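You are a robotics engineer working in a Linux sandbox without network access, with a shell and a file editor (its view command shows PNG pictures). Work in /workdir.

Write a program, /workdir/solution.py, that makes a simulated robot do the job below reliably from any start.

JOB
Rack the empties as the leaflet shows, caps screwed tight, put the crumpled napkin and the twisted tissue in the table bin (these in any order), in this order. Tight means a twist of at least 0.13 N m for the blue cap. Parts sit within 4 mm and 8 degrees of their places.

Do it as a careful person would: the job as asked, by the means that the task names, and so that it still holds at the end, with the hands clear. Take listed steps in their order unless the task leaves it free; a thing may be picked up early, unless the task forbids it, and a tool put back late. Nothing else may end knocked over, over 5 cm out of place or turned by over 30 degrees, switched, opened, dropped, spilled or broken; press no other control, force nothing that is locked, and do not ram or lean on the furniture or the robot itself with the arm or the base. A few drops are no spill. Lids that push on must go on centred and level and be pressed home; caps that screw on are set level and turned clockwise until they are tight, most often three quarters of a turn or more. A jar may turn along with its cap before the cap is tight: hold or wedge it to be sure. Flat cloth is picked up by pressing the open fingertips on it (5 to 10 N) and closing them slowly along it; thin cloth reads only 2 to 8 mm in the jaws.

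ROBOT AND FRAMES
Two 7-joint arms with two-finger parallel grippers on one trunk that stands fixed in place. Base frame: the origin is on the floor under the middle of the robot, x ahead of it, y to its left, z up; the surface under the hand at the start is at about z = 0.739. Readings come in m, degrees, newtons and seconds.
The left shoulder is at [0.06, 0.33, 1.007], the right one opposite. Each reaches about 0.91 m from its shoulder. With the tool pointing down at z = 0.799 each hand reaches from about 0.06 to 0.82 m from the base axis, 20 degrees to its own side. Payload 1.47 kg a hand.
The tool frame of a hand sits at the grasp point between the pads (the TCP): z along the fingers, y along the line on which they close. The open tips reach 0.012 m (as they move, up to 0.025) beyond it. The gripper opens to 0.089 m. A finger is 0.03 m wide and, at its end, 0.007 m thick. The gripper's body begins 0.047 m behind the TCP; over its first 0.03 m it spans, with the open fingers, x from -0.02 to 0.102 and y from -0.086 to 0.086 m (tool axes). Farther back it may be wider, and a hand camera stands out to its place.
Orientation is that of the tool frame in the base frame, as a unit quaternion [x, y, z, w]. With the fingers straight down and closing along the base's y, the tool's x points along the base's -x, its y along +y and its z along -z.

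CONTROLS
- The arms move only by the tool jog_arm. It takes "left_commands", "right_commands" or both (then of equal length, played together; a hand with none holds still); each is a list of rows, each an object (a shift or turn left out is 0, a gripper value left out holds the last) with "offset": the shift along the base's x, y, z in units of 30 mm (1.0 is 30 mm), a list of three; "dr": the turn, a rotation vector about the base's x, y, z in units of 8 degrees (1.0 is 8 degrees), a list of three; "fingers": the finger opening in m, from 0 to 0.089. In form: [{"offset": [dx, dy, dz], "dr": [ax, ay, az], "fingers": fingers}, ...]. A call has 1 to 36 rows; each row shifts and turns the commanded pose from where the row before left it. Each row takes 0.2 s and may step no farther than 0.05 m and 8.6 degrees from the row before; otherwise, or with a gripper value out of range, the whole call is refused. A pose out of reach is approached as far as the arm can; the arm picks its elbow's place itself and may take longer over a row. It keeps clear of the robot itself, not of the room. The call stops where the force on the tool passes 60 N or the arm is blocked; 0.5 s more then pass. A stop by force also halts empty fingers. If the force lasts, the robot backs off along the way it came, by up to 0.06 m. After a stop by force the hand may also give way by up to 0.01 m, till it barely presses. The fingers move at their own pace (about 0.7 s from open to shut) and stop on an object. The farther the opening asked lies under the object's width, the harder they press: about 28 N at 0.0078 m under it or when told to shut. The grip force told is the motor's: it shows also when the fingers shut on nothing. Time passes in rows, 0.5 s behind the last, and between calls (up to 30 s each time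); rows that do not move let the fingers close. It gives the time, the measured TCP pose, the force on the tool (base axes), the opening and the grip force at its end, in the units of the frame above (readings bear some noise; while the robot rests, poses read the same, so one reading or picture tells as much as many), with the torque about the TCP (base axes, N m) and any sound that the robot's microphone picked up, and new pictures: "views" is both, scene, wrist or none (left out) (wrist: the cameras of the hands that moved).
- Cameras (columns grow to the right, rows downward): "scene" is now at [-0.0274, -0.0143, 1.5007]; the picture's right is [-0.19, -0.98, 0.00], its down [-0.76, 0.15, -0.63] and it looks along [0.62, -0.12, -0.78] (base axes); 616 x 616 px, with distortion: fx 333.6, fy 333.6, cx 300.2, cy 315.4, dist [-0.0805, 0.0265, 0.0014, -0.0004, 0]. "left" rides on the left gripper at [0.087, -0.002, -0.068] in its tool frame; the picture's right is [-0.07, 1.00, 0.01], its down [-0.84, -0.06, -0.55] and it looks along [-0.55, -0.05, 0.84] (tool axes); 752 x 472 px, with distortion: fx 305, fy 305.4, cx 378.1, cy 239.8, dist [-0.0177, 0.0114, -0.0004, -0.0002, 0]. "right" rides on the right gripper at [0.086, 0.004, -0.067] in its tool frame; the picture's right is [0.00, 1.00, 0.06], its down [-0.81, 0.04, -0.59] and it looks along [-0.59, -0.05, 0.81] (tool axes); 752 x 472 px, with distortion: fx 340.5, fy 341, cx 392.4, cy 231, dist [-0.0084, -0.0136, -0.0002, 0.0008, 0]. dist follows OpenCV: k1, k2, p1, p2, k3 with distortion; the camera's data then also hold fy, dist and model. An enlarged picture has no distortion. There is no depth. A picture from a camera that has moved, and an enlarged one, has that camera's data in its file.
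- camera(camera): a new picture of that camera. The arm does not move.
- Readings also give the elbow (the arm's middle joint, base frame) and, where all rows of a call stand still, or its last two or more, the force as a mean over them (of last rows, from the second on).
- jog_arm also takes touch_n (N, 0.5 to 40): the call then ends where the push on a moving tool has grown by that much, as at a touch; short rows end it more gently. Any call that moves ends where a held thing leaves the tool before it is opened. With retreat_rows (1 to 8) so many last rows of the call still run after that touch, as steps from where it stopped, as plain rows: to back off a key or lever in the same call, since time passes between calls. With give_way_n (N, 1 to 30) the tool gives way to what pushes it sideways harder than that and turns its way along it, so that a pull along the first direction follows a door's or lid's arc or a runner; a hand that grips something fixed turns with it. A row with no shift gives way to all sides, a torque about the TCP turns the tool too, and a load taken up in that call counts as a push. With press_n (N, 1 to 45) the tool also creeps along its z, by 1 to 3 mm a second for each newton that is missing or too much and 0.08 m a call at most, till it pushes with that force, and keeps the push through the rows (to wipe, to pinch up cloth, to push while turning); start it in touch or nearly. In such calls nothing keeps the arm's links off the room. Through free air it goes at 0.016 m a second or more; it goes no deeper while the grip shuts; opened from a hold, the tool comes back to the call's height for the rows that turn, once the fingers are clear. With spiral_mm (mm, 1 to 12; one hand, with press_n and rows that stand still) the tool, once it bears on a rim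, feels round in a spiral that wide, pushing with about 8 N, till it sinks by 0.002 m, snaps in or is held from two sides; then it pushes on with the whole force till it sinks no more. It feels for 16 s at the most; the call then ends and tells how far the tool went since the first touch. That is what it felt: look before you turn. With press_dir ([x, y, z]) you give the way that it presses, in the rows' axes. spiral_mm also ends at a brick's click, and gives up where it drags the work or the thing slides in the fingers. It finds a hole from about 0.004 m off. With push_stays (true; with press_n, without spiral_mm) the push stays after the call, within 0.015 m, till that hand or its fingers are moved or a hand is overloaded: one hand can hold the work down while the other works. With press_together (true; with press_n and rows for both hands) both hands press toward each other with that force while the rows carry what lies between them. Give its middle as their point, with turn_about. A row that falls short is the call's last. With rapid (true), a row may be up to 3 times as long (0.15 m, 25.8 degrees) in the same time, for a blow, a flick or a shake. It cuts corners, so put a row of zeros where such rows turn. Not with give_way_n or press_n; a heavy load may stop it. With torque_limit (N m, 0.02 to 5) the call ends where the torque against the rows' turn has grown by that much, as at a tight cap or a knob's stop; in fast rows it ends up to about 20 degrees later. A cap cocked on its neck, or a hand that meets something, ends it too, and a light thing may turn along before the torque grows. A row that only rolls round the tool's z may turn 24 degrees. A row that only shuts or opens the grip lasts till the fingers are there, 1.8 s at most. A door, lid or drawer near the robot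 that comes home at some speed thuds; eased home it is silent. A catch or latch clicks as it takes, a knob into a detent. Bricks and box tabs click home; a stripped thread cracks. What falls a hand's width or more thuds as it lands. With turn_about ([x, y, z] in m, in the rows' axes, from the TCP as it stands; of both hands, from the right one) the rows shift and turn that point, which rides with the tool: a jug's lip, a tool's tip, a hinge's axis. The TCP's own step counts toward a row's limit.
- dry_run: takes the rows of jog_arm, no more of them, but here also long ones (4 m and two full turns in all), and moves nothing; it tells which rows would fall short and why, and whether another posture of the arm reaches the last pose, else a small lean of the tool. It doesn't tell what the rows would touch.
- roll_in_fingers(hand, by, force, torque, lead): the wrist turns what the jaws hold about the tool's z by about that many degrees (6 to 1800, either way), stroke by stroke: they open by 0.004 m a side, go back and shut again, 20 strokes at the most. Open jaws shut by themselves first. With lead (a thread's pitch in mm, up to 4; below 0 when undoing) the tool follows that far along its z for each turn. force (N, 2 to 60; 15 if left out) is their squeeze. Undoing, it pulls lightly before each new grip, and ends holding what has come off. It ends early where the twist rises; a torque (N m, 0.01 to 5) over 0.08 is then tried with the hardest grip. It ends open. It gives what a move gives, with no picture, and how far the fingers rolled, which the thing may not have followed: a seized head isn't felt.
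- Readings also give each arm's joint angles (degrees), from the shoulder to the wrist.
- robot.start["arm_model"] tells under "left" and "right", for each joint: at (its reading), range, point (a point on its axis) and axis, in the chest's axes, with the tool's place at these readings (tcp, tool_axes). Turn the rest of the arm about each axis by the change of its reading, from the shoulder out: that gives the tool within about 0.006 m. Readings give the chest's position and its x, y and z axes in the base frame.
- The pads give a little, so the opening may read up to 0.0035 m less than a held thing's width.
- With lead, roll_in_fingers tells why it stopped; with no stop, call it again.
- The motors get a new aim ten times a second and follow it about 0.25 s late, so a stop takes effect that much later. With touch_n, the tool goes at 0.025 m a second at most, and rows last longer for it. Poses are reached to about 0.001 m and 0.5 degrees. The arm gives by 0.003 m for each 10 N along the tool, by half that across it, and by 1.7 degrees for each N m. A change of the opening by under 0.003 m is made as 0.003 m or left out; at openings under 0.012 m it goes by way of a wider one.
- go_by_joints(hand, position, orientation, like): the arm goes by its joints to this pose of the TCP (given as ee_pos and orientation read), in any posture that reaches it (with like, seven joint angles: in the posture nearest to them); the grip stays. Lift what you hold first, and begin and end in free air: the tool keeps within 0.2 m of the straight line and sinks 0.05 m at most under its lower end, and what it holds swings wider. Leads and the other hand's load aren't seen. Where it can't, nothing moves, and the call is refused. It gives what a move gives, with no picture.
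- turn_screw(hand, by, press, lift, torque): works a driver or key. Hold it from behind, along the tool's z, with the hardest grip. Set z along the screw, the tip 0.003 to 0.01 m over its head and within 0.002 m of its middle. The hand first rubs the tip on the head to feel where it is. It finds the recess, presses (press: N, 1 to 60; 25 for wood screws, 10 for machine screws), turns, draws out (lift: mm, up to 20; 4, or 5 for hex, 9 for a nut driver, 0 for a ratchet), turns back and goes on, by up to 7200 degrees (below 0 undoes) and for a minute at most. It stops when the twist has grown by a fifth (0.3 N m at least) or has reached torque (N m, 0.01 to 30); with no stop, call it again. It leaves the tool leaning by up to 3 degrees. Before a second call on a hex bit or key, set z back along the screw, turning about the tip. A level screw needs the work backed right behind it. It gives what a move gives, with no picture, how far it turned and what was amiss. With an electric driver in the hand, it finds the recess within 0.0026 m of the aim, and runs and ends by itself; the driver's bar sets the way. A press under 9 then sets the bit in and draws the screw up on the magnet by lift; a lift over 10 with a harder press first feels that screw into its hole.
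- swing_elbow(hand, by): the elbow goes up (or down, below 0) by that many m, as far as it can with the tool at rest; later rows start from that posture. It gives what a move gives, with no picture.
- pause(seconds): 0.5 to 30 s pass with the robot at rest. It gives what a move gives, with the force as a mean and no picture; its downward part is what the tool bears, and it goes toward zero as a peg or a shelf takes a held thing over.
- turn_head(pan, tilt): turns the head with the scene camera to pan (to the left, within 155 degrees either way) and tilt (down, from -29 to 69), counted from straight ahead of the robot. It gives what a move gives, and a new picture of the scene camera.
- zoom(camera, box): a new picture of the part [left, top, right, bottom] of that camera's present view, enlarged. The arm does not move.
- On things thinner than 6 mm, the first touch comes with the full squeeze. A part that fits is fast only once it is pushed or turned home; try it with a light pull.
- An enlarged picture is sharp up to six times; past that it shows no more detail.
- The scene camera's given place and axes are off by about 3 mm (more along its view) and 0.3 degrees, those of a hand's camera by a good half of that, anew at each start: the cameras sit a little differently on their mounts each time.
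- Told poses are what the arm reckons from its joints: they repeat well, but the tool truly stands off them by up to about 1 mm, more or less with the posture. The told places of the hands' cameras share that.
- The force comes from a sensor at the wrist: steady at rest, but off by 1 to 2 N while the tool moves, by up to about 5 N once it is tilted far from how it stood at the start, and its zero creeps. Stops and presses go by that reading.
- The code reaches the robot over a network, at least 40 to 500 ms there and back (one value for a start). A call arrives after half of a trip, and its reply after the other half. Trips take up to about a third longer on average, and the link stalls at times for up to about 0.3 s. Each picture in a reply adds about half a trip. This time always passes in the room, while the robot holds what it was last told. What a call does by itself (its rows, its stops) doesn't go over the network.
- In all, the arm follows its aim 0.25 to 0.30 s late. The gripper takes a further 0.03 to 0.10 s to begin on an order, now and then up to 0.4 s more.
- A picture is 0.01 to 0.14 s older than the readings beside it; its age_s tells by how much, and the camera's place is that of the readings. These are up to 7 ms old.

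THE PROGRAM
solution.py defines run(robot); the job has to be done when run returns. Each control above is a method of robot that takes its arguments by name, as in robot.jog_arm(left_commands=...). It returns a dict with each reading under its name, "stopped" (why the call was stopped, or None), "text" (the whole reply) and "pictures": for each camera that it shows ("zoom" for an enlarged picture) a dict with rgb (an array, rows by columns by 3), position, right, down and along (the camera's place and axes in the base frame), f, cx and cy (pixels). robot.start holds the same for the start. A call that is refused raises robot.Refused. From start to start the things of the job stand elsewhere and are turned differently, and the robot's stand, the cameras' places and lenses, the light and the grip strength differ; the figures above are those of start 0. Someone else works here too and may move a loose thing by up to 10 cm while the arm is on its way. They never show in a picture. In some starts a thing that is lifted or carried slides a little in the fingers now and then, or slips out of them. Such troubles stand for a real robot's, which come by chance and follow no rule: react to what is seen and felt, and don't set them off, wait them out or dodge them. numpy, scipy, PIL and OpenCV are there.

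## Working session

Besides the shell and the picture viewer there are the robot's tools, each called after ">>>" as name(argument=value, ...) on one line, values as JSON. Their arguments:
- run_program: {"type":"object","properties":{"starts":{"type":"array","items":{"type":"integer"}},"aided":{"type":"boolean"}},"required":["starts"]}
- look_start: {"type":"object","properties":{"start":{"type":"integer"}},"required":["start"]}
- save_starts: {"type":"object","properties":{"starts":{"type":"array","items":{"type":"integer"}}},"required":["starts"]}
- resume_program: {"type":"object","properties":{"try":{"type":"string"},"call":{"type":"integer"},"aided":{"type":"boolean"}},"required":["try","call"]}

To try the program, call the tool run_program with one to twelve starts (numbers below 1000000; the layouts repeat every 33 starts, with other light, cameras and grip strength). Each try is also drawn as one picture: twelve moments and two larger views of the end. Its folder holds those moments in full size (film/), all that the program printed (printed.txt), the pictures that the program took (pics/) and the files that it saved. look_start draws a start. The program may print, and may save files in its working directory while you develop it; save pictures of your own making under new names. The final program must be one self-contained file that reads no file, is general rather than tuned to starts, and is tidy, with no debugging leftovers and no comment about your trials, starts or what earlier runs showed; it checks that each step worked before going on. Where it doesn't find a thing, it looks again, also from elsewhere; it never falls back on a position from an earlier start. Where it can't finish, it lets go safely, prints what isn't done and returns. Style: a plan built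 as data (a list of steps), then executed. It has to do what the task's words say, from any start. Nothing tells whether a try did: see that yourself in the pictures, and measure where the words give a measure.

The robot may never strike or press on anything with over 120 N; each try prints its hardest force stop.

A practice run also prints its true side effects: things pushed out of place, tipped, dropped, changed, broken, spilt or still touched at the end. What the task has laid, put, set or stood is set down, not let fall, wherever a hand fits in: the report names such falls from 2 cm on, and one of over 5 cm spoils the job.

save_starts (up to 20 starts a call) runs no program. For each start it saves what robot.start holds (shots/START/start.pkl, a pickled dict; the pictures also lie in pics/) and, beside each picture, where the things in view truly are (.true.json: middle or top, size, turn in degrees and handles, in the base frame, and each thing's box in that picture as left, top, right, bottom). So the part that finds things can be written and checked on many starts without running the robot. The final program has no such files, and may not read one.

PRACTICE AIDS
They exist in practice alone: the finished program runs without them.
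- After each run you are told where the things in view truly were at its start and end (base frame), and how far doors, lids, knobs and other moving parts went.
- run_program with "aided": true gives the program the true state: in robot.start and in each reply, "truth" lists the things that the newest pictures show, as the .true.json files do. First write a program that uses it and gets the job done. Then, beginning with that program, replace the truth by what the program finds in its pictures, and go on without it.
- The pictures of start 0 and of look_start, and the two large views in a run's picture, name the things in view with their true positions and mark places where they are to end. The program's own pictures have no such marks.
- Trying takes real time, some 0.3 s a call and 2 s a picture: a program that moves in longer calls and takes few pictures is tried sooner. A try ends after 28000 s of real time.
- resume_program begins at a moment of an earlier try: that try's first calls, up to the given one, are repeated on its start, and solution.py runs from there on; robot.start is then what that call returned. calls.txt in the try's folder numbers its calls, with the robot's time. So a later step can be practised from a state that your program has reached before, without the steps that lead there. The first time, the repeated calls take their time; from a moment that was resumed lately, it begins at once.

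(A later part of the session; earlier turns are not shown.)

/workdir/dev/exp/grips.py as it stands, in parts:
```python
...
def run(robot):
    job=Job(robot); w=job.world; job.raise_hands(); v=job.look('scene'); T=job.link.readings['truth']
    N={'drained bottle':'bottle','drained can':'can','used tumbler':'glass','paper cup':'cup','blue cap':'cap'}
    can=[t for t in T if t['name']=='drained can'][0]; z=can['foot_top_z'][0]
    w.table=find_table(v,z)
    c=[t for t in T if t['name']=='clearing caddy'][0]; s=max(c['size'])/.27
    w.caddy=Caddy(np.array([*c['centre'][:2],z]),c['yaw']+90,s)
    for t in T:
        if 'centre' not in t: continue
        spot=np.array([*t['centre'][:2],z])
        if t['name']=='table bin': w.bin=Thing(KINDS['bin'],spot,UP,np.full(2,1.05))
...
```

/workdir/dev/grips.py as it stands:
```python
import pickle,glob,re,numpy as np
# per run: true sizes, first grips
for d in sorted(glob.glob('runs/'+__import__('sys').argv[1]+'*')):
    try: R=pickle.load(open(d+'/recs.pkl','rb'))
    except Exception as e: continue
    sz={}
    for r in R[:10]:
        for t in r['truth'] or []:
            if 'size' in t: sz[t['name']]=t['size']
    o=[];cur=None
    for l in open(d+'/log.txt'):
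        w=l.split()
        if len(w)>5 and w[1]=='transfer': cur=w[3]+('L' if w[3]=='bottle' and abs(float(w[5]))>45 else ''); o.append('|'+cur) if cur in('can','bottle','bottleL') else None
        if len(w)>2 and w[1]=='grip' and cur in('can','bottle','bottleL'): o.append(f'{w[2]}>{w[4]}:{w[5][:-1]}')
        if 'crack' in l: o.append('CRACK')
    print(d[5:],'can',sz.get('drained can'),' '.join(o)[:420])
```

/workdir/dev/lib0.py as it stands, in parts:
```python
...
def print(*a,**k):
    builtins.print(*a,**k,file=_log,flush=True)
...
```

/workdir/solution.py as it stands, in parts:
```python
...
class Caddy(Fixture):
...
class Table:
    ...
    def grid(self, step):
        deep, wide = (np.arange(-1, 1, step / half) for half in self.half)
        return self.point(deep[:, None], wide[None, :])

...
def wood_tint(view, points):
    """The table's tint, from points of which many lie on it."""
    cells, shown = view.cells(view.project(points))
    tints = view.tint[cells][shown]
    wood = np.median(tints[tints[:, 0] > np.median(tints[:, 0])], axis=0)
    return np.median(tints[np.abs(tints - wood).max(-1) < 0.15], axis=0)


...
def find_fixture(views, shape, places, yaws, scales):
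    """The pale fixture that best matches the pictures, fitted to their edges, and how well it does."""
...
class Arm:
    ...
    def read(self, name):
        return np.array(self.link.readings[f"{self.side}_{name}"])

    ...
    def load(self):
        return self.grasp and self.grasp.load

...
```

```bash
cd /workdir; cat src/25_find.py src/27_stock.py
```

```text
# ---------------------------------------------------------------------------------------------
# Finding things in pictures
# ---------------------------------------------------------------------------------------------

FINE = (0.004, 0.002, 0.001)        # how far an edge is sought in the rounds of a fit


def best_run(values):
    """Start, end and sum of the stretch with the largest sum."""
    total = np.concatenate([[0.0], np.cumsum(values)])
    end = int(np.argmax(total - np.minimum.accumulate(total)))
    start = int(np.argmin(total[:end + 1]))
    return start, end, total[end] - total[start]


def wood_tint(view, points):
    """The table's tint, from points of which many lie on it."""
    cells, shown = view.cells(view.project(points))
    tints = view.tint[cells][shown]
    wood = np.median(tints[tints[:, 0] > np.median(tints[:, 0])], axis=0)
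    return np.median(tints[np.abs(tints - wood).max(-1) < 0.15], axis=0)


def find_table(view, z):
    """The rectangle on level z that the table's colour fills best."""
    ahead = angle_of(view.axes[2])
    steps = np.arange(-1.0, 1.0, 0.01)
    middle = 0.7 * bearing(ahead) + z * UP

    def plan(yaw):
        return middle + steps[:, None, None] * bearing(yaw) + steps[None, :, None] * bearing(yaw + 90)

    wood = wood_tint(view, plan(ahead)[75:110, 60:140])
    gain = (np.abs(view.tint - wood).max(axis=-1) < 0.3 * wood[0]) - 0.3
    best = None
    for yaw in ahead + np.arange(-40.0, 40.0, 0.5):
        where, shown = view.cells(view.project(plan(yaw)))
        cells = gain[where] * shown
        rows = (75, 120)
        for _ in range(3):
            *cols, _ = best_run(cells[rows[0]:rows[1]].sum(0))
            *rows, total = best_run(cells[:, cols[0]:cols[1]].sum(1))
        if best is None or total > best[0]:
            best = total, yaw, (np.array([rows, cols]) - 100.5) * 0.01
    _, yaw, ends = best
    ends[1, 0] = max(ends[1, 0], ends[1, 1] - Table.WIDTH)
    centre = middle + ends[0].mean() * bearing(yaw) + ends[1].mean() * bearing(yaw + 90)
    return Table(centre, yaw, (ends[:, 1] - ends[:, 0]) / 2)


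def find_fixture(views, shape, places, yaws, scales):
    """The pale fixture that best matches the pictures, fitted to their edges, and how well it does."""
    pale, rest = shape(np.zeros(3), 0.0).patches()
    inside = shape(np.zeros(3), np.median(yaws)).point(pale.mean(0))
    places = places[np.argsort(-colour_share(views, "pale", places[:, None] + inside))[:1500]]
    found = []
    for scale in scales:
        poses = shape(np.repeat(places, len(yaws), axis=0), np.tile(yaws, len(places)), scale)
        best = np.argmax(colour_share(views, "pale", poses.point(pale))
                         - colour_share(views, "pale", poses.point(rest)))
        fit = snap(lambda f: shape(f[:3], *f[3:]), [*poses.place[best], poses.yaw[best], scale],
                   [0.02, 0.02, 0.005, 5, 0.04], views, (0.025, 0.015, 0.008, 0.004))
        found.append((edge_share(views, fit, 0.004)[0], fit))
    return max(found, key=lambda pair: pair[0])[::-1]


def align_cameras(views, caddy, doubt, reaches):
    """Fit the caddy and the cameras' mounts together, and return the caddy."""
    cameras = list({id(view.camera): view.camera for view in views}.values())

    def build(figures):
        for camera, mount in zip(cameras, figures[5:].reshape(-1, 6)):
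            camera.mount = mount
        return Caddy(figures[:3], *figures[3:5])

    return snap(build, np.concatenate([caddy.place, [caddy.yaw, caddy.scale], *(c.mount for c in cameras)]),
                np.concatenate([doubt, *(c.doubt for c in cameras)]), views, reaches)


def disc(radius):
    """The middle of a level disc, and six points round it."""
    return np.vstack([np.zeros(3), radius * bearing(np.arange(0.0, 360.0, 60.0))])


def likeness(views, thing):
    """How well the colours of a thing, in one pose or many, agree with the pictures."""
    def share(height, points, colour):
        return colour_share(views, colour, thing.at(height * thing.scale[0])[..., None, :] + points)

    shares = [share(height, disc(radius), colour) for height, radius, colour in thing.kind.patches]
    height, _, colour = thing.kind.patches[0]
    around = share(height, disc(thing.profile[1].max() + 0.012)[1:], colour)
    return np.maximum(shares[0] - 0.6 * around, 0) * np.mean(np.add(shares, 0.3), axis=0)


def shifted(thing, figures):
    """A thing moved by x and y and turned on the table, by one set of these figures or many."""
    axis = Rotation.from_rotvec(figures[..., 2:3] * UP, degrees=True).apply(thing.axis)
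    return replace(thing, foot=thing.middle + figures[..., :3] * [1, 1, 0] - axis * thing.height / 2, axis=axis)


def refit(views, thing, reaches, growth=1e-6):
    """The thing moved along the table, turned if it lies and grown if it may, till it meets the pictures' edges."""
    return snap(lambda figures: replace(shifted(thing, figures), scale=thing.scale + figures[3:]),
                np.zeros(5), [0.01, 0.01, 6.0, growth, growth], views, reaches)


def find_near(views, thing, spread):
    """A thing where its edges are best seen within this spread of where it was, and how well they are."""
    steps = np.arange(-spread, spread + 0.001, 0.002)
    turns = range(-90, 90, 10) if thing.kind.name == "cap" else (-4, 0, 4)
    moves = np.array(list(product(steps, steps, turns if thing.toppled else [0])))
    best = moves[plainest(views, shifted(thing, moves), 0.001)]
    thing = refit(views, shifted(thing, best), FINE[1:])
    return thing, edge_share(views, thing, 0.0005)[0]


def find_thing(views, kind, scale, places, lying=False):
    """The pose at one of these places of the table in which a thing best matches the pictures, and how well."""
    thing = Thing(kind, places, UP, scale)
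    first, radius, colour = kind.patches[0]
    rise = kind.rest[0] * scale[1] if lying else first * scale[0]
    share = colour_share(views, colour, places[:, None] + rise * UP + disc(radius / 2)[[0, 1, 3, 5]])
    places = places[np.argsort(-share)[:250 if lying else 4000]]
    if lying:
        thing = thing.laid_down(np.repeat(places, 72, axis=0), np.tile(np.arange(0.0, 360.0, 5.0), len(places)))
    else:
        thing.foot, thing.axis = places, np.tile(UP, (len(places), 1))
    colours = likeness(views, thing)
    keep = np.argsort(-colours)[:1200 if lying else 600]
    thing.foot, thing.axis = thing.foot[keep], thing.axis[keep]
    slack, growth = (0.006, 0.05) if kind.name == "bin" else (0.003, 1e-6)
    best = np.argmax(np.sqrt(colours[keep]) * edge_share(views, thing, slack)[0])
    thing.foot, thing.axis = thing.foot[best], thing.axis[best]
    thing = refit(views, thing, (2 * slack, slack, 0.002), growth)
    if lying:
        ways_round = [find_near(views, shifted(thing, np.array([0.0, 0.0, turn])), 0.02)[0] for turn in (0, 180)]
        thing = max(thing, *ways_round, key=partial(match, views))
    return thing, match(views, thing)


def match(views, thing):
    return float(np.sqrt(likeness(views, thing)) * edge_share(views, thing, 0.0015)[0])


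def find_paper(views, plan, step):
    """The largest lump on this grid of table points that could be a wad of paper, or None."""
    white = colour_share(views, "crumpled", plan[..., None, :] + 0.012 * UP) > 0.55
    lumps, count = ndimage.label(ndimage.binary_opening(white), np.ones((3, 3)))
    rim = np.ones_like(white)
    rim[1:-1, 1:-1] = False
    paper, largest = None, 0.0004
    for label in set(range(1, count + 1)) - set(lumps[rim]):
        spots = plan[lumps == label]
        area = len(spots) * step ** 2
        axis = np.linalg.svd(spots - spots.mean(0), full_matrices=False)[2][0]
        frame = np.array([axis, np.cross(UP, axis)])
        low, high = np.percentile((spots - spots.mean(0)) @ frame.T, [1, 99], axis=0)
        length, width = high - low + step
        if largest < area < 0.004 and length < 0.13 and width < 0.065:
            foot = spots.mean(0) + (low[0] - step / 2) * axis + PAPER_MIDDLE * UP
            paper, largest = Thing(KINDS["paper"], foot, axis, np.array([length, np.clip(width / 2, .014, .022)])), area
    return paper


def find_close(view, thing, spread, lenience=0.0):
    """A thing as one picture from close by shows it, within this spread of where it should be; or None."""
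    if thing.kind.name == "paper":
        spine = thing.at(np.linspace(0.3, 0.7, 9)[:, None] * thing.height)
        return thing if colour_share([view], "other", spine) + 3 * lenience > 0.5 else None
    found, share = find_near([view], thing, spread)
    return found if share + lenience > (0.35 if thing.toppled else 0.48) else None


def is_mouth_up(view, cap):
    """Whether a cap shows a bright rim round a darker inside."""
    spokes = cap.radius(0) * bearing(ALL_ROUND)
    rim, inside = (view.log[..., 1][view.cells(view.project(cap.at(cap.height) + np.multiply.outer(parts, spokes)))[0]]
                   for parts in ((0.85, 0.93), (0.6, 0.7)))
    return np.percentile(rim.max(0) - inside.mean(0), 30) > 0.10


def follow_caddy(views, caddy, reaches):
    """The caddy moved along the table till it meets the pictures' edges, and how well the part that is seen does."""
    caddy = snap(lambda f: Caddy(caddy.place + [f[0], f[1], 0], caddy.yaw + f[2], caddy.scale),
                 np.zeros(3), [0.01, 0.01, 3.0], views, reaches)
    share, seen = edge_share(views, caddy, 0.0015)
    return caddy, share + 0.05 / (seen + 0.1)


def find_load(view, load, place, axes):
    """A load as it has swung, and perhaps slid, between the pads."""
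    ways = np.array([np.cross([0, 1, 0], UP @ axes), [0, 1, 0], -UP @ axes])     # out, across and down
    pads = np.array([0, 0, 0.012])

    def build(figures):
        turn = Rotation.from_rotvec(figures[..., 3:] @ ways[:2], degrees=True)
        foot = pads + turn.apply(load.foot - pads) + figures[..., :3] @ ways
        return carried(replace(load, foot=foot, axis=turn.apply(load.axis)), place, axes)

    slides = np.array(list(product(range(-8, 9, 2), [0], range(-36, 40, 3), [0], range(-15, 16, 3)))) / [1e3, 1, 1e3, 1, 1]
    slides = slides[slides[:, 2] < -(load.at(load.height) - 2 * pads) @ ways[2]]
    stayed = snap(build, np.zeros(5), [0.0004, 0.0003, 0.001, 1.0, 1.0], [view], FINE)
    slid = snap(build, slides[plainest([view], build(slides), 0.001)], [0.002, 0.0003, 0.002, 2.0, 2.0], [view], FINE)
    gain = edge_share([view], slid, 0.0007)[0] - edge_share([view], stayed, 0.0007)[0]
    return as_load(slid if gain > 0.12 else stayed, place, axes)


# ---------------------------------------------------------------------------------------------
# Taking stock of the table
# ---------------------------------------------------------------------------------------------

def locate_fixtures(world, wholes, views):
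    """Bring caddy and leaflet up to date. The first sight of them also teaches each camera's colours."""
    table, share = world.table, 0.0
    for view in wholes:
        view.camera.wood = wood_tint(view, table.grid(0.02))
    if world.caddy:
        for view in views:
            view.cover([body for body in world.bodies() if isinstance(body, Thing)])
        caddy, share = follow_caddy(views, world.caddy, (0.008, *FINE))
    if share < 0.6:
        for view in views:
            view.cover([])
        caddy, _ = find_fixture(wholes, Caddy, table.grid(0.01).reshape(-1, 3), table.yaw + np.arange(-75, 76, 7.5), [1])
        if world.caddy:
            caddy = Caddy(np.array([*caddy.place[:2], world.level]), caddy.yaw, world.caddy.scale)
        else:
            caddy = align_cameras(views, caddy, [0.02, 0.02, 0.01, 8, 0.06], (0.012, 0.006, 0.003, 0.002))
        caddy, share = follow_caddy(views, caddy, (0.008, *FINE))
    if share < 0.35:
        raise Setback("the caddy is not to be seen")
    world.caddy, table.centre[2] = caddy, caddy.place[2]
    if world.leaflet is None:
        for view in wholes:
            cells, _ = view.cells(view.project(caddy.point(caddy.patches()[0])))
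            view.camera.white = np.median(view.tint[cells], axis=0)
        for view in wholes + views:
            view.colours = None
            view.cover([caddy])
        world.leaflet, _ = find_fixture(wholes, Leaflet, table.grid(0.015).reshape(-1, 3),
                                        table.yaw + np.arange(-30, 31, 5), [0.94, 1.0, 1.06])


def search(views, world, name):
    """The best match for a thing anywhere in reach that no known body accounts for, or None."""
    for view in views:
        view.cover(world.bodies())
    if name == "paper":
        return find_paper(views, world.table.grid(0.003)[4:-4, 4:-4], 0.003)
    places = world.table.grid(0.004)[3:-3, 3:-3].reshape(-1, 3)
    reach = np.min([np.linalg.norm((places - shoulder)[:, :2], axis=1) for shoulder in SHOULDER.values()], axis=0)
    places = places[(reach < 0.96) & (world.caddy.distance(places) > 0)]
    kind, scale = KINDS[name], np.full(2, 1.0 if name == "bin" else world.caddy.scale)
    found = [find_thing(views, kind, scale, places)]
    if name != "bin" and (name == "bottle" or found[0][1] < 0.5 or world.done):
        found.append(find_thing(views, kind, scale, places, lying=True))
    thing, share = max(found, key=lambda pair: pair[1] + 0.08 * pair[0].upright)
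    return thing if share > kind.likely else None


def follow(views, world, thing):
    """A known thing where it is now, or None if it is gone. What can't be seen is taken to have stayed."""
    spot, others = np.array([*thing.middle[:2], world.level]), [body for body in world.bodies() if body is not thing]
    if thing.kind.name == "paper":
        for view in views:
            view.cover(others)
        steps = np.arange(-0.07, 0.07, 0.002)[:, None]
        found = find_paper(views, spot + steps[:, None] * [1, 0, 0] + steps * [0, 1, 0], 0.002)
    else:
        for view in views:
            view.cover_before(thing, others)
        resting = thing.laid_down(spot, angle_of(thing.axis)) if thing.toppled else thing.set_down(spot)
        found, share = find_near(views, resting, 0.008)
        if thing is world.bin and not world.done:
            found = refit(views, found, FINE, 0.05)
        found = found if share > 0.5 and match(views, found) > thing.kind.likely else None
    seen = sum(view.cells(view.project(thing.skin()))[1].mean() for view in views)
    return found or (thing if seen < 0.7 else None)


def take_stock(world, views):
    """Bring the bin and the loose things up to date, the plainest to see first."""
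    world.bin = world.bin and follow(views, world, world.bin)
    world.loose = list(filter(None, [follow(views, world, thing) for thing in world.loose]))
    world.bin = world.bin or search(views, world, "bin")
    for name in ("cup", "can", "bottle", "paper", "cap", "glass"):
        while world.missing()[name] and (thing := search(views, world, name)):
            world.loose.append(thing)
```

```bash
cd /workdir; grep -n "class Grasp" -A125 src/30_plan.py
```

```text
187:class Grasp:
188-    """A way to hold a thing: where it then is in the tool frame, and the poses that take it so."""
189-    tilt: float         # the tool's tilt at which the thing stands upright
190-    load: Thing
191-    poses: np.ndarray
192-    width: float
193-    squeeze: float
194-    rise: float         # from this far above, the fingers are clear of the thing
195-    merit: float
196-    slid: object = 0.0  # how the thing has moved in the fingers since
197-
198-    @property
199-    def opening(self):
200-        return min(self.width + (0.026 if self.load.kind.name == "paper" else 0.018), WIDE_OPEN)
201-
202-    @property
203-    def release(self):
204-        """The opening at which the thing is let go."""
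205-        return self.width + (0.004 if self.load.kind.name == "paper" else 0.010)
206-
207-
208-def grasp_of(thing, tilt, skew=0.0):
209-    """The grasp in which a thing stands upright when the tool has this tilt. A paper may be taken askew."""
210-    t = np.radians(tilt)
211-    up = np.array([np.sin(t), 0, -np.cos(t)])
212-    merit = -(tilt / 30) ** 2 * (1 if tilt > 0 else 3) - (skew / 18) ** 2
213-    width = 2 * thing.profile[1].max()
214-    if thing.kind.name == "paper":
215-        foot = np.array([0, 0, fingertip(PAPER_PINCH)]) - (0.002 + 0.016 * abs(np.sin(t))) * up
216-        load = Thing(thing.kind, foot, up, np.array([2 * PAPER_MIDDLE, thing.height / 2]))
217-        yaws = angle_of(thing.axis) + np.unique([-skew, skew, 180 - skew, 180 + skew])
218-        poses = pose_with(load, thing.middle - PAPER_MIDDLE * UP, yaws)
219-        return Grasp(tilt, load, poses, width, width - PAPER_PINCH, 0.065, merit)
220-    if thing.upright:
221-        x = -0.012 * np.sin(t)
222-        level = max(thing.height - thing.kind.bite, 0.0025 + (0.016 - abs(x)) * abs(np.sin(t)))
223-        width = 2 * thing.radius(np.linspace(level, thing.height)).max()
224-        load = replace(thing, foot=np.array([x, 0, fingertip(width)]) - level * up, axis=up)
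225-        poses = pose_with(load, thing.foot, ALL_ROUND)
226-        return Grasp(tilt, load, poses, width, thing.kind.squeeze[0], thing.height - level + 0.035, merit)
227-    grip = np.array([0, 0, fingertip(width) - (0.004 if thing.kind.name == "cap" else 0.014)])
228-    load = replace(thing, foot=grip - 0.58 * thing.height * up, axis=up)
229-    yaw, lean = (angle_of(thing.axis), tilt - 90) if tilt > 0 else (angle_of(thing.axis) + 180, tilt + 90)
230-    poses = pose_with(load, thing.foot, yaw, lean)
231-    return Grasp(tilt, load, poses, width, thing.kind.squeeze[1], 0.08, -((abs(tilt) - 55) / 30) ** 2)
232-
233-
234-def picks(world, thing, to_stand=True):
235-    """Each way to take a thing, so as to stand it up or only to move it: the space, the grasp, the pose, their merit."""
236-    tilts = (0, 8, 16, 24, 32, 40, 48, 56, -10, -20, -30)
237-    if thing.toppled:
238-        tilts = (-75, -65, -55, -45, -33, 45, 57, 65, 75) if to_stand else (-105, -90, -75, -60, 75, 90, 105, 120)
239-    spaces = [Space(world, side, thing, SPARE) for side in SIDES]
240-    for skew, tilt, space in product((0, 12, 24, 36) if thing.kind.name == "paper" else [0], tilts, spaces):
241-        grasp = grasp_of(thing, float(tilt), skew)
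242-        pose, merit = space.best_pose(grasp.poses, grasp.opening, grasp.rise, thing)
243-        if pose is not None:
244-            yield space, grasp, pose, grasp.merit + merit
245-
246-
247-@dataclass
248-class Stand:
249-    """A landing: the thing is to stand upright on a point, come down on from some way above."""
250-    foot: np.ndarray
251-    rise: float = 0.05
252-    gently = 0.006      # the last stretch, where a touch is expected
253-
254-    def pose(self, space, grasp):
255-        """The best pose to let go in, and its merit."""
256-        stood = replace(grasp.load, foot=self.foot, axis=UP)
257-        return space.best_pose(pose_with(grasp.load, self.foot, ALL_ROUND), grasp.release,
258-                               max(self.rise, grasp.rise - 0.015), stood)
259-
260-    def aim(self, arm):
261-        """The pose that an arm above it has to go down to."""
262-        return pose_with(arm.load, self.foot, arm.pose[3])[0]
263-
264-
265-class Lay(Stand):
266-    """A landing on which a toppled thing is to lie again."""
267-
268-    def __init__(self, lying):
269-        super().__init__(lying.foot)
270-        self.lying = lying
271-
272-    def pose(self, space, grasp):
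273-        return space.best_pose(grasp_of(self.lying, grasp.tilt).poses, grasp.release, grasp.rise, self.lying)
274-
275-    def aim(self, arm):
276-        return pose_with(arm.load, self.foot, *arm.pose[3:])[0]
277-
278-
279-class Neck(Stand):
280-    """A landing on a bottle's neck, from where the hand can turn clockwise as far as may be."""
281-    gently = CAP_SEATED + 0.005
282-
283-    def stroke(self, space, grasp):
284-        """The poses of the longest turn round the neck."""
285-        poses = space.windings(pose_with(grasp.load, self.foot, ALL_ROUND))
286-        free = (space.column_clearance(poses, grasp.opening, self.rise) > 0.008) & (posture(space.side, poses)[0] > 0.01)
287-        first, last, _ = best_run(np.where(free, 1.0, -100.0))
288-        return poses[first:last]
289-
290-    def pose(self, space, grasp):
291-        poses = self.stroke(space, grasp)
292-        return (poses[0], -20 / len(poses)) if len(poses) > 4 else (None, -np.inf)
293-
294-
295-@dataclass
296-class Drop:
297-    """A landing inside the bin, as far down as the hand fits with room to spare."""
298-    foot: np.ndarray
299-    height: float
300-    rise: float = 0.10
301-
302-    def pose(self, space, grasp):
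303-        for depth in (0.030, 0.020, 0.010, 0.0):
304-            poses = np.array([[*(self.foot + (self.height - depth) * UP), yaw, tilt]
305-                              for yaw in ALL_ROUND[::2] for tilt in (0, 15, 30, 45)])
306-            poses[:, :3] -= 0.015 * tool_axes(poses[:, 3], poses[:, 4])[..., 2] * [1, 1, 0]
307-            pose, merit = space.best_pose(poses, grasp.release, self.rise, least=0.008)
308-            if pose is not None:
309-                return pose, merit / 3 + 100 * (depth - 0.03)
310-        return None, -np.inf
311-
312-
```

```bash
cd /workdir; python - <<'E'
import re
p='dev/exp/grips.py'; s=open(p).read()
s=s.replace("T=job.link.readings['truth']\n","T=list(job.link.readings['truth']); T+=[t for t in robot.start['truth'] if t['name'] not in [u['name'] for u in T]]\n")
open(p,'w').write(s)
E
python - <<'E'
import json,glob
f=sorted(glob.glob('/workdir/shots/*/pics/*scene.true.json'))[0]; print(f)
d=json.load(open(f))
for t in (d if isinstance(d,list) else d.get('things',d)): print({k:(v if k!='box' else '') for k,v in t.items()})
E
cat runs/052_start34/printed.txt | tail -8; cat src/*.py dev/exp/grips.py > solution.py
```

```text
/workdir/shots/0/pics/000_scene.true.json
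{'name': 'drained bottle', 'centre': [0.659, -0.593, 0.826], 'size': [0.056, 0.056, 0.173], 'yaw': -93.0, 'tilt': 0, 'foot_top_z': [0.739, 0.912], 'box': ''}
{'name': 'drained bottle', 'centre': [0.528, -0.457, 0.765], 'size': [0.056, 0.056, 0.173], 'yaw': 178.0, 'tilt': 92, 'foot_top_z': [0.728, 0.802], 'box': ''}
{'name': 'drained can', 'centre': [0.439, -0.288, 0.807], 'size': [0.053, 0.053, 0.135], 'yaw': -79.0, 'tilt': 0, 'foot_top_z': [0.739, 0.874], 'box': ''}
{'name': 'used tumbler', 'centre': [0.643, 0.282, 0.784], 'size': [0.058, 0.057, 0.089], 'yaw': 72.0, 'tilt': 0, 'foot_top_z': [0.739, 0.828], 'box': ''}
{'name': 'used tumbler', 'centre': [0.659, -0.391, 0.784], 'size': [0.058, 0.057, 0.089], 'yaw': 79.0, 'tilt': 0, 'foot_top_z': [0.739, 0.828], 'box': ''}
{'name': 'paper cup', 'centre': [0.818, 0.302, 0.776], 'size': [0.058, 0.057, 0.073], 'yaw': 97.0, 'tilt': 0, 'foot_top_z': [0.739, 0.812], 'box': ''}
{'name': 'blue cap', 'centre': [0.513, -0.587, 0.747], 'size': [0.033, 0.033, 0.015], 'yaw': 82.0, 'tilt': 0, 'foot_top_z': [0.739, 0.754], 'box': ''}
{'name': 'blue cap', 'centre': [0.474, -0.07, 0.747], 'size': [0.033, 0.033, 0.015], 'yaw': -14.0, 'tilt': 0, 'foot_top_z': [0.739, 0.754], 'box': ''}
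{'name': 'crumpled napkin', 'centre': [0.488, 0.242, 0.753], 'corners': [[0.524, 0.225, 0.748], [0.471, 0.275, 0.764], [0.463, 0.263, 0.75], [0.519, 0.214, 0.754]], 'top_z': 0.771, 'box': ''}
{'name': 'twisted tissue', 'centre': [0.511, 0.12, 0.751], 'corners': [[0.538, 0.139, 0.753], [0.521, 0.145, 0.753], [0.488, 0.101, 0.753], [0.508, 0.096, 0.747]], 'top_z': 0.765, 'box': ''}
{'name': 'table bin', 'centre': [0.687, 0.074, 0.803], 'size': [0.148, 0.148, 0.127], 'yaw': 106.0, 'tilt': 0, 'foot_top_z': [0.739, 0.867], 'box': ''}
{'name': 'clearing caddy', 'centre': [0.649, -0.161, 0.759], 'size': [0.272, 0.181, 0.04], 'yaw': -89.0, 'tilt': 0, 'foot_top_z': [0.739, 0.78], 'box': ''}
  File "<frozen runpy>", line 203, in _run_module_as_main
  File "<frozen runpy>", line 88, in _run_code
  File "solution.py", line 2127, in run
    c=[t for t in T if t['name']=='clearing caddy'][0]; s=max(c['size'])/.27
      ~~~~~~~~~~~~~~~~~~~~~~~~~~~~~~~~~~~~~~~~~~~~~^^^
IndexError: list index out of range
```

```bash
cd /workdir; python - <<'E'
p='dev/exp/grips.py'; s=open(p).read()
s=s.replace("""    c=[t for t in T if t['name']=='clearing caddy'][0]; s=max(c['size'])/.27
    w.caddy=Caddy(np.array([*c['centre'][:2],z]),c['yaw']+90,s)
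""","""    s=max([t for t in T if t['name']=='drained bottle'][0]['size'])/.172
    c=[t for t in T if 'caddy' in t['name']]
    if c: w.caddy=Caddy(np.array([*c[0]['centre'][:2],z]),c[0]['yaw']+90,s)
    else:
        builtins.print([t['name'] for t in T])
        v.camera.wood=wood_tint(v,w.table.grid(0.02))
        w.caddy,_=find_fixture([v], Caddy, w.table.grid(0.01).reshape(-1, 3), w.table.yaw + np.arange(-75, 76, 7.5), [1])
""")
open(p,'w').write(s)
E
cat src/*.py dev/exp/grips.py > solution.py
```

```text
(no output)
```

>>> run_program(starts=[68], aided=true)

```text
start 68: the program ran to its end; ended at 199 s after 133 calls; force stops 0; side effects: clr bottle broken; picture: runs/053_start68/film.png
truly, at the start (base frame, m): drained bottle middle [0.52, -0.308, 0.829], turned -56.0 degrees; drained bottle middle [0.473, -0.455, 0.769], turned 157.0 degrees; drained can middle [0.812, -0.236, 0.81], turned 22.0 degrees; used tumbler middle [0.672, 0.379, 0.787], turned -138.0 degrees; used tumbler middle [0.342, 0.046, 0.787], turned 121.0 degrees; paper cup middle [0.729, -0.249, 0.779], turned -51.0 degrees; blue cap middle [0.424, -0.015, 0.751], turned -180.0 degrees; blue cap middle [0.391, -0.26, 0.751], turned -133.0 degrees; crumpled napkin middle [0.376, 0.287, 0.757]; twisted tissue middle [0.414, 0.168, 0.755]; clearing caddy middle [0.599, -0.078, 0.763], turned -111.0 degrees; table bin middle [0.576, 0.194, 0.809], turned 17.0 degrees
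truly, at the end (base frame, m): drained bottle middle [0.523, -0.306, 0.829], turned -56.0 degrees; drained bottle middle [0.473, -0.455, 0.769], turned 158.0 degrees; drained can middle [0.78, -0.339, 0.77], turned -18.0 degrees; used tumbler middle [0.672, 0.379, 0.787], turned -138.0 degrees; used tumbler middle [0.342, 0.046, 0.787], turned 121.0 degrees; paper cup middle [0.729, -0.249, 0.779], turned -51.0 degrees; blue cap middle [0.424, -0.015, 0.751], turned -180.0 degrees; blue cap middle [0.391, -0.26, 0.751], turned -133.0 degrees; crumpled napkin middle [0.376, 0.287, 0.757]; twisted tissue middle [0.414, 0.168, 0.755]; leaflet middle [0.879, 0.054, 0.877], turned -75.0 degrees; clearing caddy middle [0.599, -0.078, 0.763], turned -111.0 degrees
```

```bash
cd /workdir; cat runs/053_start68/printed.txt | tail; cat runs/053_start68/out.txt
```

```text
neck r0 27.5 c2.7:3.5/3.0 c2.7:3.6/3.1 c2.7:3.0/4.1 c2.7:2.9/2.4 c2.7:3.0/2.5 c1.5:0.3/0.2 c1.5:0.6/0.7 c1.9:1.5/1.2 c1.5:0.4/0.9 c1.5:1.0/1.1
lying r-75 55.7 c9.7:0.1CL/0.1
can r16 52.3 w0.7:3.6/3.3 w0.7:4.2/2.4 w0.7:3.2/2.9 w0.7:3.2/0.0L c2.7:0.0/0.0 c2.7:0.2/0.0 c2.7:0.0/0.1
```

```bash
cd /workdir; cat dev/gx; for r in runs/03[89]_* runs/04[0-9]_* runs/05[01]_*; do echo "== $r"; (cat $r/out.txt 2>/dev/null || cat $r/printed.txt) | cut -c1-420 | head -6; done
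```

```text
#!/bin/bash
# dev/gx SIDE "53 48.6 ..." : raw closings; 'a,b,c' = rows in one call
cat > /workdir/solution.py <<F
def run(robot):
    s='$1'; o=[]
    for t in "$2".split():
        if t[0] in 'xyz':
            v=[0,0,0]; v['xyz'.index(t[0])]=float(t[1:])/30; rows=[{'offset':v}]
        elif t[0] in 'rpq':
            n=int(abs(float(t[1:]))/8)+1; a=float(t[1:])/8/n; rows=[{'dr':{'r':[0,0,a],'p':[-.174*a,-.985*a,0],'q':[a,0,0]}[t[0]]}]*n
        else:
            ws=[float(w)/1000 for w in t.split(',')]; rows=[{'fingers':w} for w in ws+ws[-1:]*2]
        r=robot.jog_arm(**{s+'_commands':rows})
        o.append(f"{t}>{r[s+'_grip_width']*1000:.1f}:{r[s+'_finger_force']}"+(' CRACK' if 'crack' in r['text'] else '')+(' LEFT' if r['stopped'] else ''))
    print(' | '.join(o))
F
== runs/038_start34
54>53.6:0.1 t19.6 | 48.6>48.2:0.0 CRACK LEFT t21.5 | 55>55.1:0.0 t22.9 | 48.6>48.2:0.1 t24.3 | 55>55.1:0.1 t25.8 | 48.6>48.2:0.1 t27.2 | 68>68.4:0.0 t28.7 | 48.6>48.2:0.0 t30.1 | 68>68.4:0.0 t31.8 | 48.6>48.2:0.0 t33.2
== runs/039_start34
55>54.7:0.0 t19.5 | 51.6>51.5:0.1 t20.8 | 55>54.7:0.1 t22.0 | 50.6>50.8:0.6 t23.5 | 55>54.7:0.0 t25.1 | 50.6>50.8:0.4 t26.6 | 55>54.7:0.0 t28.0 | 49.6>49.3:0.0 CRACK LEFT t29.5 | 55>55.1:0.0 t31.0 | 49.6>49.3:0.1 t32.4 | 55>55.1:0.2 t33.9 | 48.6>48.2:0.0 t35.4 | 55>55.1:0.0 t36.8 | 47.6>47.2:0.0 t38.2 | 55>55.1:0.1 t39.7 | 46.6>46.4:0.1 t41.1 | 50>50.4:0.0 t42.4 | 45.6>46.1:0.8 t43.8 | 50>49.7:0.1 t45.2 | 44.6>43.9:0
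== runs/040_start34
47.6>47.9:0.5 LEFT t20.2 | 55>54.7:0.1 t21.4 | 47.6>48.2:1.2 t22.9 | 55>55.1:0.1 t24.3 | 47.6>47.9:1.7 t25.8 | 55>54.7:0.0 t27.2 | 48.6>49.0:0.0 t28.6 | 55>54.7:0.0 t30.1 | 48.6>49.0:0.1 t31.6 | 55>54.7:0.0 t33.0 | 46.6>46.1:0.0 CRACK LEFT t34.7
== runs/041_start34
z-20>68.8:0.0 t19.1 | 48.6>49.3:1.3 LEFT t21.2 | 55>54.7:0.1 t22.7 | 48.6>49.3:1.0 t24.1 | 55>55.1:0.2 t25.5 | 48.6>49.0:1.9 t27.0 | 55>54.7:0.0 t28.4 | 47.6>47.5:0.0 CRACK LEFT t30.1 | 55>54.7:0.1 t31.5 | 49.6>49.7:0.1 t33.0 | 55>54.7:0.1 t34.4 | 46.6>46.8:0.2 t35.8
== runs/042_start34
51.6>51.5:0.0 t19.7 | 48.55>47.9:0.1 CRACK LEFT t21.5 | 51.6>51.1:0.1 t22.7 | 48.55>47.9:0.0 t24.0 | 51.6>51.1:0.0 t25.2 | 48.55>47.9:0.2 t26.5 | 55>55.1:0.1 t27.9 | 50.6>50.0:0.0 t29.4 | 47.55>47.2:0.1 t30.6 | 50.6>50.0:0.2 t31.9 | 47.55>47.2:0.0 t33.1 | 50.6>50.0:0.0 t34.4 | 47.55>47.2:0.1 t35.6 | 50.6>50.0:0.1 t36.9 | 46.5>46.1:0.1 t38.1 | 50.6>50.0:0.1 t39.6 | 45.5>45.4:0.0 t40.8 | 50.6>50.0:0.0 t42.3
== runs/043_start49
89 dt1.3 52.5:5.4 52.5:5.2
89 dt1.3 52.5:5.2 52.5:4.7
86 dt1.3 52.5:5.5 52.5:5.6
83 dt1.3 52.5:6.2 52.5:5.5
80 dt1.3 52.5:5.7 52.5:5.8
77 dt1.1 52.5:5.5 52.5:5.8
== runs/044_start34
z39 49.7:0.1 F-0.6 | z26 49.7:0.0 F-0.5 | z23 49.7:0.0 F-0.7 | z19 49.7:0.1 F-0.5 | z17 49.7:0.2 F-0.3 | z15 50.0:0.9 F1.6 | z12 50.4:1.7 F2.1 | z9 50.4:1.9 F2.3 | z7 50.4:2.0 F2.9 | z3 50.4:1.6 F2.3 | lift z22 50.4:1.3 F-0.8 | z2 50.4:1.3 F1.9 | z2 55.1:0.1 F-0.5 | z2 50.8:0.2 F-0.6
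== runs/045_start34
48.6 z39 49.0:0.1 F-0.6 | z9 50.0:5.0 F7.0 | z8 50.0:4.4 F6.7 | lift z20 49.7:4.4 F-0.9 | z8 50.8:0.1 F-0.5
48.6 z30 49.0:0.0 F-0.5 | z1 49.7:5.4 F7.2 | z-0 49.7:5.0 F6.5 | lift z12 49.7:3.9 F-0.9 | z-0 50.4:0.4 F-0.4
48.6 z30 48.2:0.1 F-0.6 | z-2 50.0:3.7 F4.8 | z-3 50.0:3.3 F4.2 | lift z12 49.7:2.3 F-1.2 | z-3 50.4:0.0 F-0.6
47.6 z34 47.5:0.1 F-0.7 | z5 49.3:6.1 F8.4 | z4 49.3:5.5 F7.8 | lift z15 49.0:4.4 F-0.7 | z3 50.4:0.0 F-0.5
47.6 z30 47.5:0.1 F-0.5 | z-2 49.0:3.7 F5.6 | z-2 49.0:3.6 F5.0 | lift z11 49.0:3.5 F-0.9 | z-2 50.8:0.0 F-0.7
46.6 z32 46.8:0.1 F-0.5 | z5 47.9:6.7 F9.6 | z4 47.9:5.8 F8.4 | lift z13 47.9:5.1 F-0.8 | z3 50.4:0.1 F-0.7
== runs/046_start52
[([0.79, 0.042, 0.819], 0), ([0.574, -0.327, 0.761], 92)]
25 z24 25.0:0.0 F0.3 | z14 25.0:0.2 F0.3 | z12 25.0:0.4 F1.3 | z10 25.4:1.1 F3.0 | z6 25.4:0.8 F3.0 | z3 25.4:1.2 F2.3 | z0 25.4:1.7 F2.4 [([0.79, 0.042, 0.819], 0), ([0.574, -0.327, 0.761], 92)]
24 z24 24.2:0.0 F-0.1 | z14 24.2:0.0 F0.2 | z12 24.6:0.8 F1.4 | z11 25.4:2.5 F3.5 | z6 24.6:2.0 F2.4 | z4 24.6:2.1 F3.0 | z1 24.6:1.5 F3.0 [([0.789, 0.041, 0.819], 0), ([0.574, -0.327, 0.761], 92)]
23 z24 23.0:0.0 F0.0 | z14 23.0:0.0 F0.7 | z12 23.0:0.0 F4.3 | z11 24.2:2.1 F4.3 | z6 23.0:11.4 F0.5 STOP | z3 23.0:1.6 F1.7 CRACK | z0 23.0:0.8 F1.7 [([0.789, 0.042, 0.819], 0), ([0.574, -0.327, 0.761], 92)]
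== runs/047_start52
25.0 25.0 25.4:2.2 F2 25.4:1.3 p 26.1:0.0
25.0 25.4 25.7:1.1 F2 25.7:0.6 p 25.7:0.1
24.0 23.8 25.0:3.2 F4 25.0:2.9 p 25.7:0.3 STOP
24.0 23.8 25.0:2.8 F5 25.0:2.1 p 25.7:0.2 STOP
24.0 23.8 25.0:3.8 F6 25.0:2.7 p 25.7:0.3
24.0 23.8 25.0:3.2 F9 24.6:2.0 p 26.5:0.0 STOP
== runs/048_start52
51.0 50.7 51.1:1.2 F1 51.1:0.3 p 51.9:0.0
51.0 51.1 51.1:0.7 F2 51.1:0.2 p 52.3:0.1
50.0 50.3 49.9:1.7 F3 49.9:1.7 p 51.9:0.3
50.0 49.9 50.3:1.4 F2 50.3:0.7 p 52.3:0.0
50.0 50.3 49.9:0.0 F-0 49.9:0.0 p 51.9:0.0 CRACK STOP
50.0 49.9 49.9:0.1 F0 49.9:0.2 p 51.9:0.2
== runs/049_start34
49.6 49.7 50.4:1.4 F3 50.4:1.7 p 50.4:0.9
49.6 49.7 50.0:1.7 F3 50.0:1.6 p 50.4:0.4
49.6 49.7 50.0:1.8 F3 50.0:1.6 p 51.1:0.0
48.6 47.9 49.7:4.5 F7 49.7:4.0 p 50.8:0.2 STOP
48.6 49.0 49.7:4.4 F8 49.7:3.9 p 50.4:0.5 STOP
48.6 48.2 49.7:4.6 F8 49.7:4.6 p 50.4:0.9 STOP
== runs/050_start34
p13>68.8:0.0 | z-5>68.8:0.1 | 48.6>48.2:0.1 CRACK LEFT | 55>54.4:0.0 | 48.6>48.2:0.2 | 55>54.4:0.1 | 48.6>48.2:0.0 | 55>54.4:0.0 | 47.6>47.5:0.1 | 55>54.4:0.1 | 49.6>49.7:0.1
== runs/051_start34
37.4:0.0 CRACK 524.6 [0.8119, 0.2017, 0.8566] ['heard: crack', 'fingers rolled: -6.0', 'strokes: 1']
['54.4:0.0', '50.4:0.1', '54.4:0.1', '49.7:0.1']
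```

```bash
cd /workdir/dev; cat grips.py; ls ../runs | tr '\n' ' '; sed -n 1,5p ../runs/036_start34/moves.txt; head -c 600 ../runs/036_start34/calls.txt
```

```text
import pickle,glob,re,numpy as np
# per run: true sizes, first grips
for d in sorted(glob.glob('runs/'+__import__('sys').argv[1]+'*')):
    try: R=pickle.load(open(d+'/recs.pkl','rb'))
    except Exception as e: continue
    sz={}
    for r in R[:10]:
        for t in r['truth'] or []:
            if 'size' in t: sz[t['name']]=t['size']
    o=[];cur=None
    for l in open(d+'/log.txt'):
        w=l.split()
        if len(w)>5 and w[1]=='transfer': cur=w[3]+('L' if w[3]=='bottle' and abs(float(w[5]))>45 else ''); o.append('|'+cur) if cur in('can','bottle','bottleL') else None
        if len(w)>2 and w[1]=='grip' and cur in('can','bottle','bottleL'): o.append(f'{w[2]}>{w[4]}:{w[5][:-1]}')
        if 'crack' in l: o.append('CRACK')
    print(d[5:],'can',sz.get('drained can'),' '.join(o)[:420])
002_start0 003_start0 004_start0 005_start0 006_start0 007_start0 008_start0 009_start0 010_start0 011_start0 011_start13 013_start13 013_start42 014_start2 014_start33 014_start34 014_start36 014_start38 014_start39 014_start41 014_start43 014_start45 014_start7 014_start70 014_start77 015_start16 015_start47 015_start48 015_start50 015_start52 015_start84 016_start0 017_start0 018_start0 018_start35 018_start9 019_start34 019_start35 019_start36 019_start37 019_start38 019_start39 020_start39 021_start40 021_start41 021_start48 022_start42 022_start43 022_start44 022_start45 023_start42 023_start44 023_start46 023_start47 023_start49 023_start50 023_start51 023_start52 024_start42 024_start44 024_start46 024_start47 024_start49 024_start50 024_start51 024_start52 025_start49 026_start49 027_start49 028_start49 029_start49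 030_start52 031_start52 032_start52 033_start52 034_start49 035_start52 036_start34 036_start44 036_start46 036_start47 036_start49 036_start52 037_start66 037_start68 037_start69 037_start70 037_start71 037_start72 038_start34 039_start34 040_start34 041_start34 042_start34 043_start49 044_start34 045_start34 046_start52 047_start52 048_start52 049_start34 050_start34 051_start34 052_start100 052_start101 052_start102 052_start103 052_start34 052_start44 052_start46 052_start52 052_start66 052_start68 052_start71 052_start99 053_start68 [1] 1.4 l 4r  (0.453 0.094 1.140 -180 0) F [-0.1, 0.0, -0.1] T [-0.02, -0.03, -0.01] w 0.0889 0.0 q [30, -2, 1, 91, 0, 91, -149]  
[2] 7.3 l 26r  (0.402 0.298 1.179 0 0) F [0.1, 0.2, -0.1] T [-0.04, 0.01, 0.01] w 0.0889 0.1 q [3, -22, 2, 103, 0, 98, 5]  
[3] 9.3 l 7r  (0.400 0.300 1.299 -0 45) F [0.3, 0.5, 0.2] T [-0.06, 0.06, -0.03] w 0.0889 0.0 q [2, -49, 2, 120, -1, 64, 5]  
[4] 10.6 r 3r  (0.380 -0.264 1.140 180 -0) F [-0.3, -0.2, 0.0] T [0.02, -0.05, -0.01] w 0.0889 0.1 q [64, -36, -33, 113, -19, 97, -147]  
[5] 16.4 r 26r  (0.401 -0.300 1.179 0 0) F [0.0, -0.6, 0.1] T [0.09, 0.0, -0.01] w 0.0889 0.2 q [20, -23, -11, 104, -4, 99, 10]  
1 1.4 s jog_arm
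2 7.3 s jog_arm
3 9.3 s jog_arm
4 10.6 s jog_arm
5 16.4 s jog_arm
6 18.4 s jog_arm
7 18.6 s camera
8 20.6 s jog_arm
9 21.9 s jog_arm
10 23.1 s swing_elbow
11 23.2 s camera
12 23.4 s zoom
13 23.6 s zoom
14 23.8 s zoom
15 24.0 s camera
16 24.2 s zoom
17 24.3 s camera
18 24.5 s zoom
19 51.8 s jog_arm
20 53.6 s jog_arm
21 55.3 s jog_arm
22 57.0 s jog_arm
23 58.6 s jog_arm
24 62.9 s jog_arm
25 66.5 s jog_arm
26 67.9 s jog_arm
27 69.8 s jog_arm
28 71.6 s jog_arm
29 73.5 s jog_arm
30 75.3 s jog_arm
31 75.4 s camera
32 78.3 s jog_arm
33 78.4 s camera
34 81.2 s jog_arm
35 81.3 s camera
```

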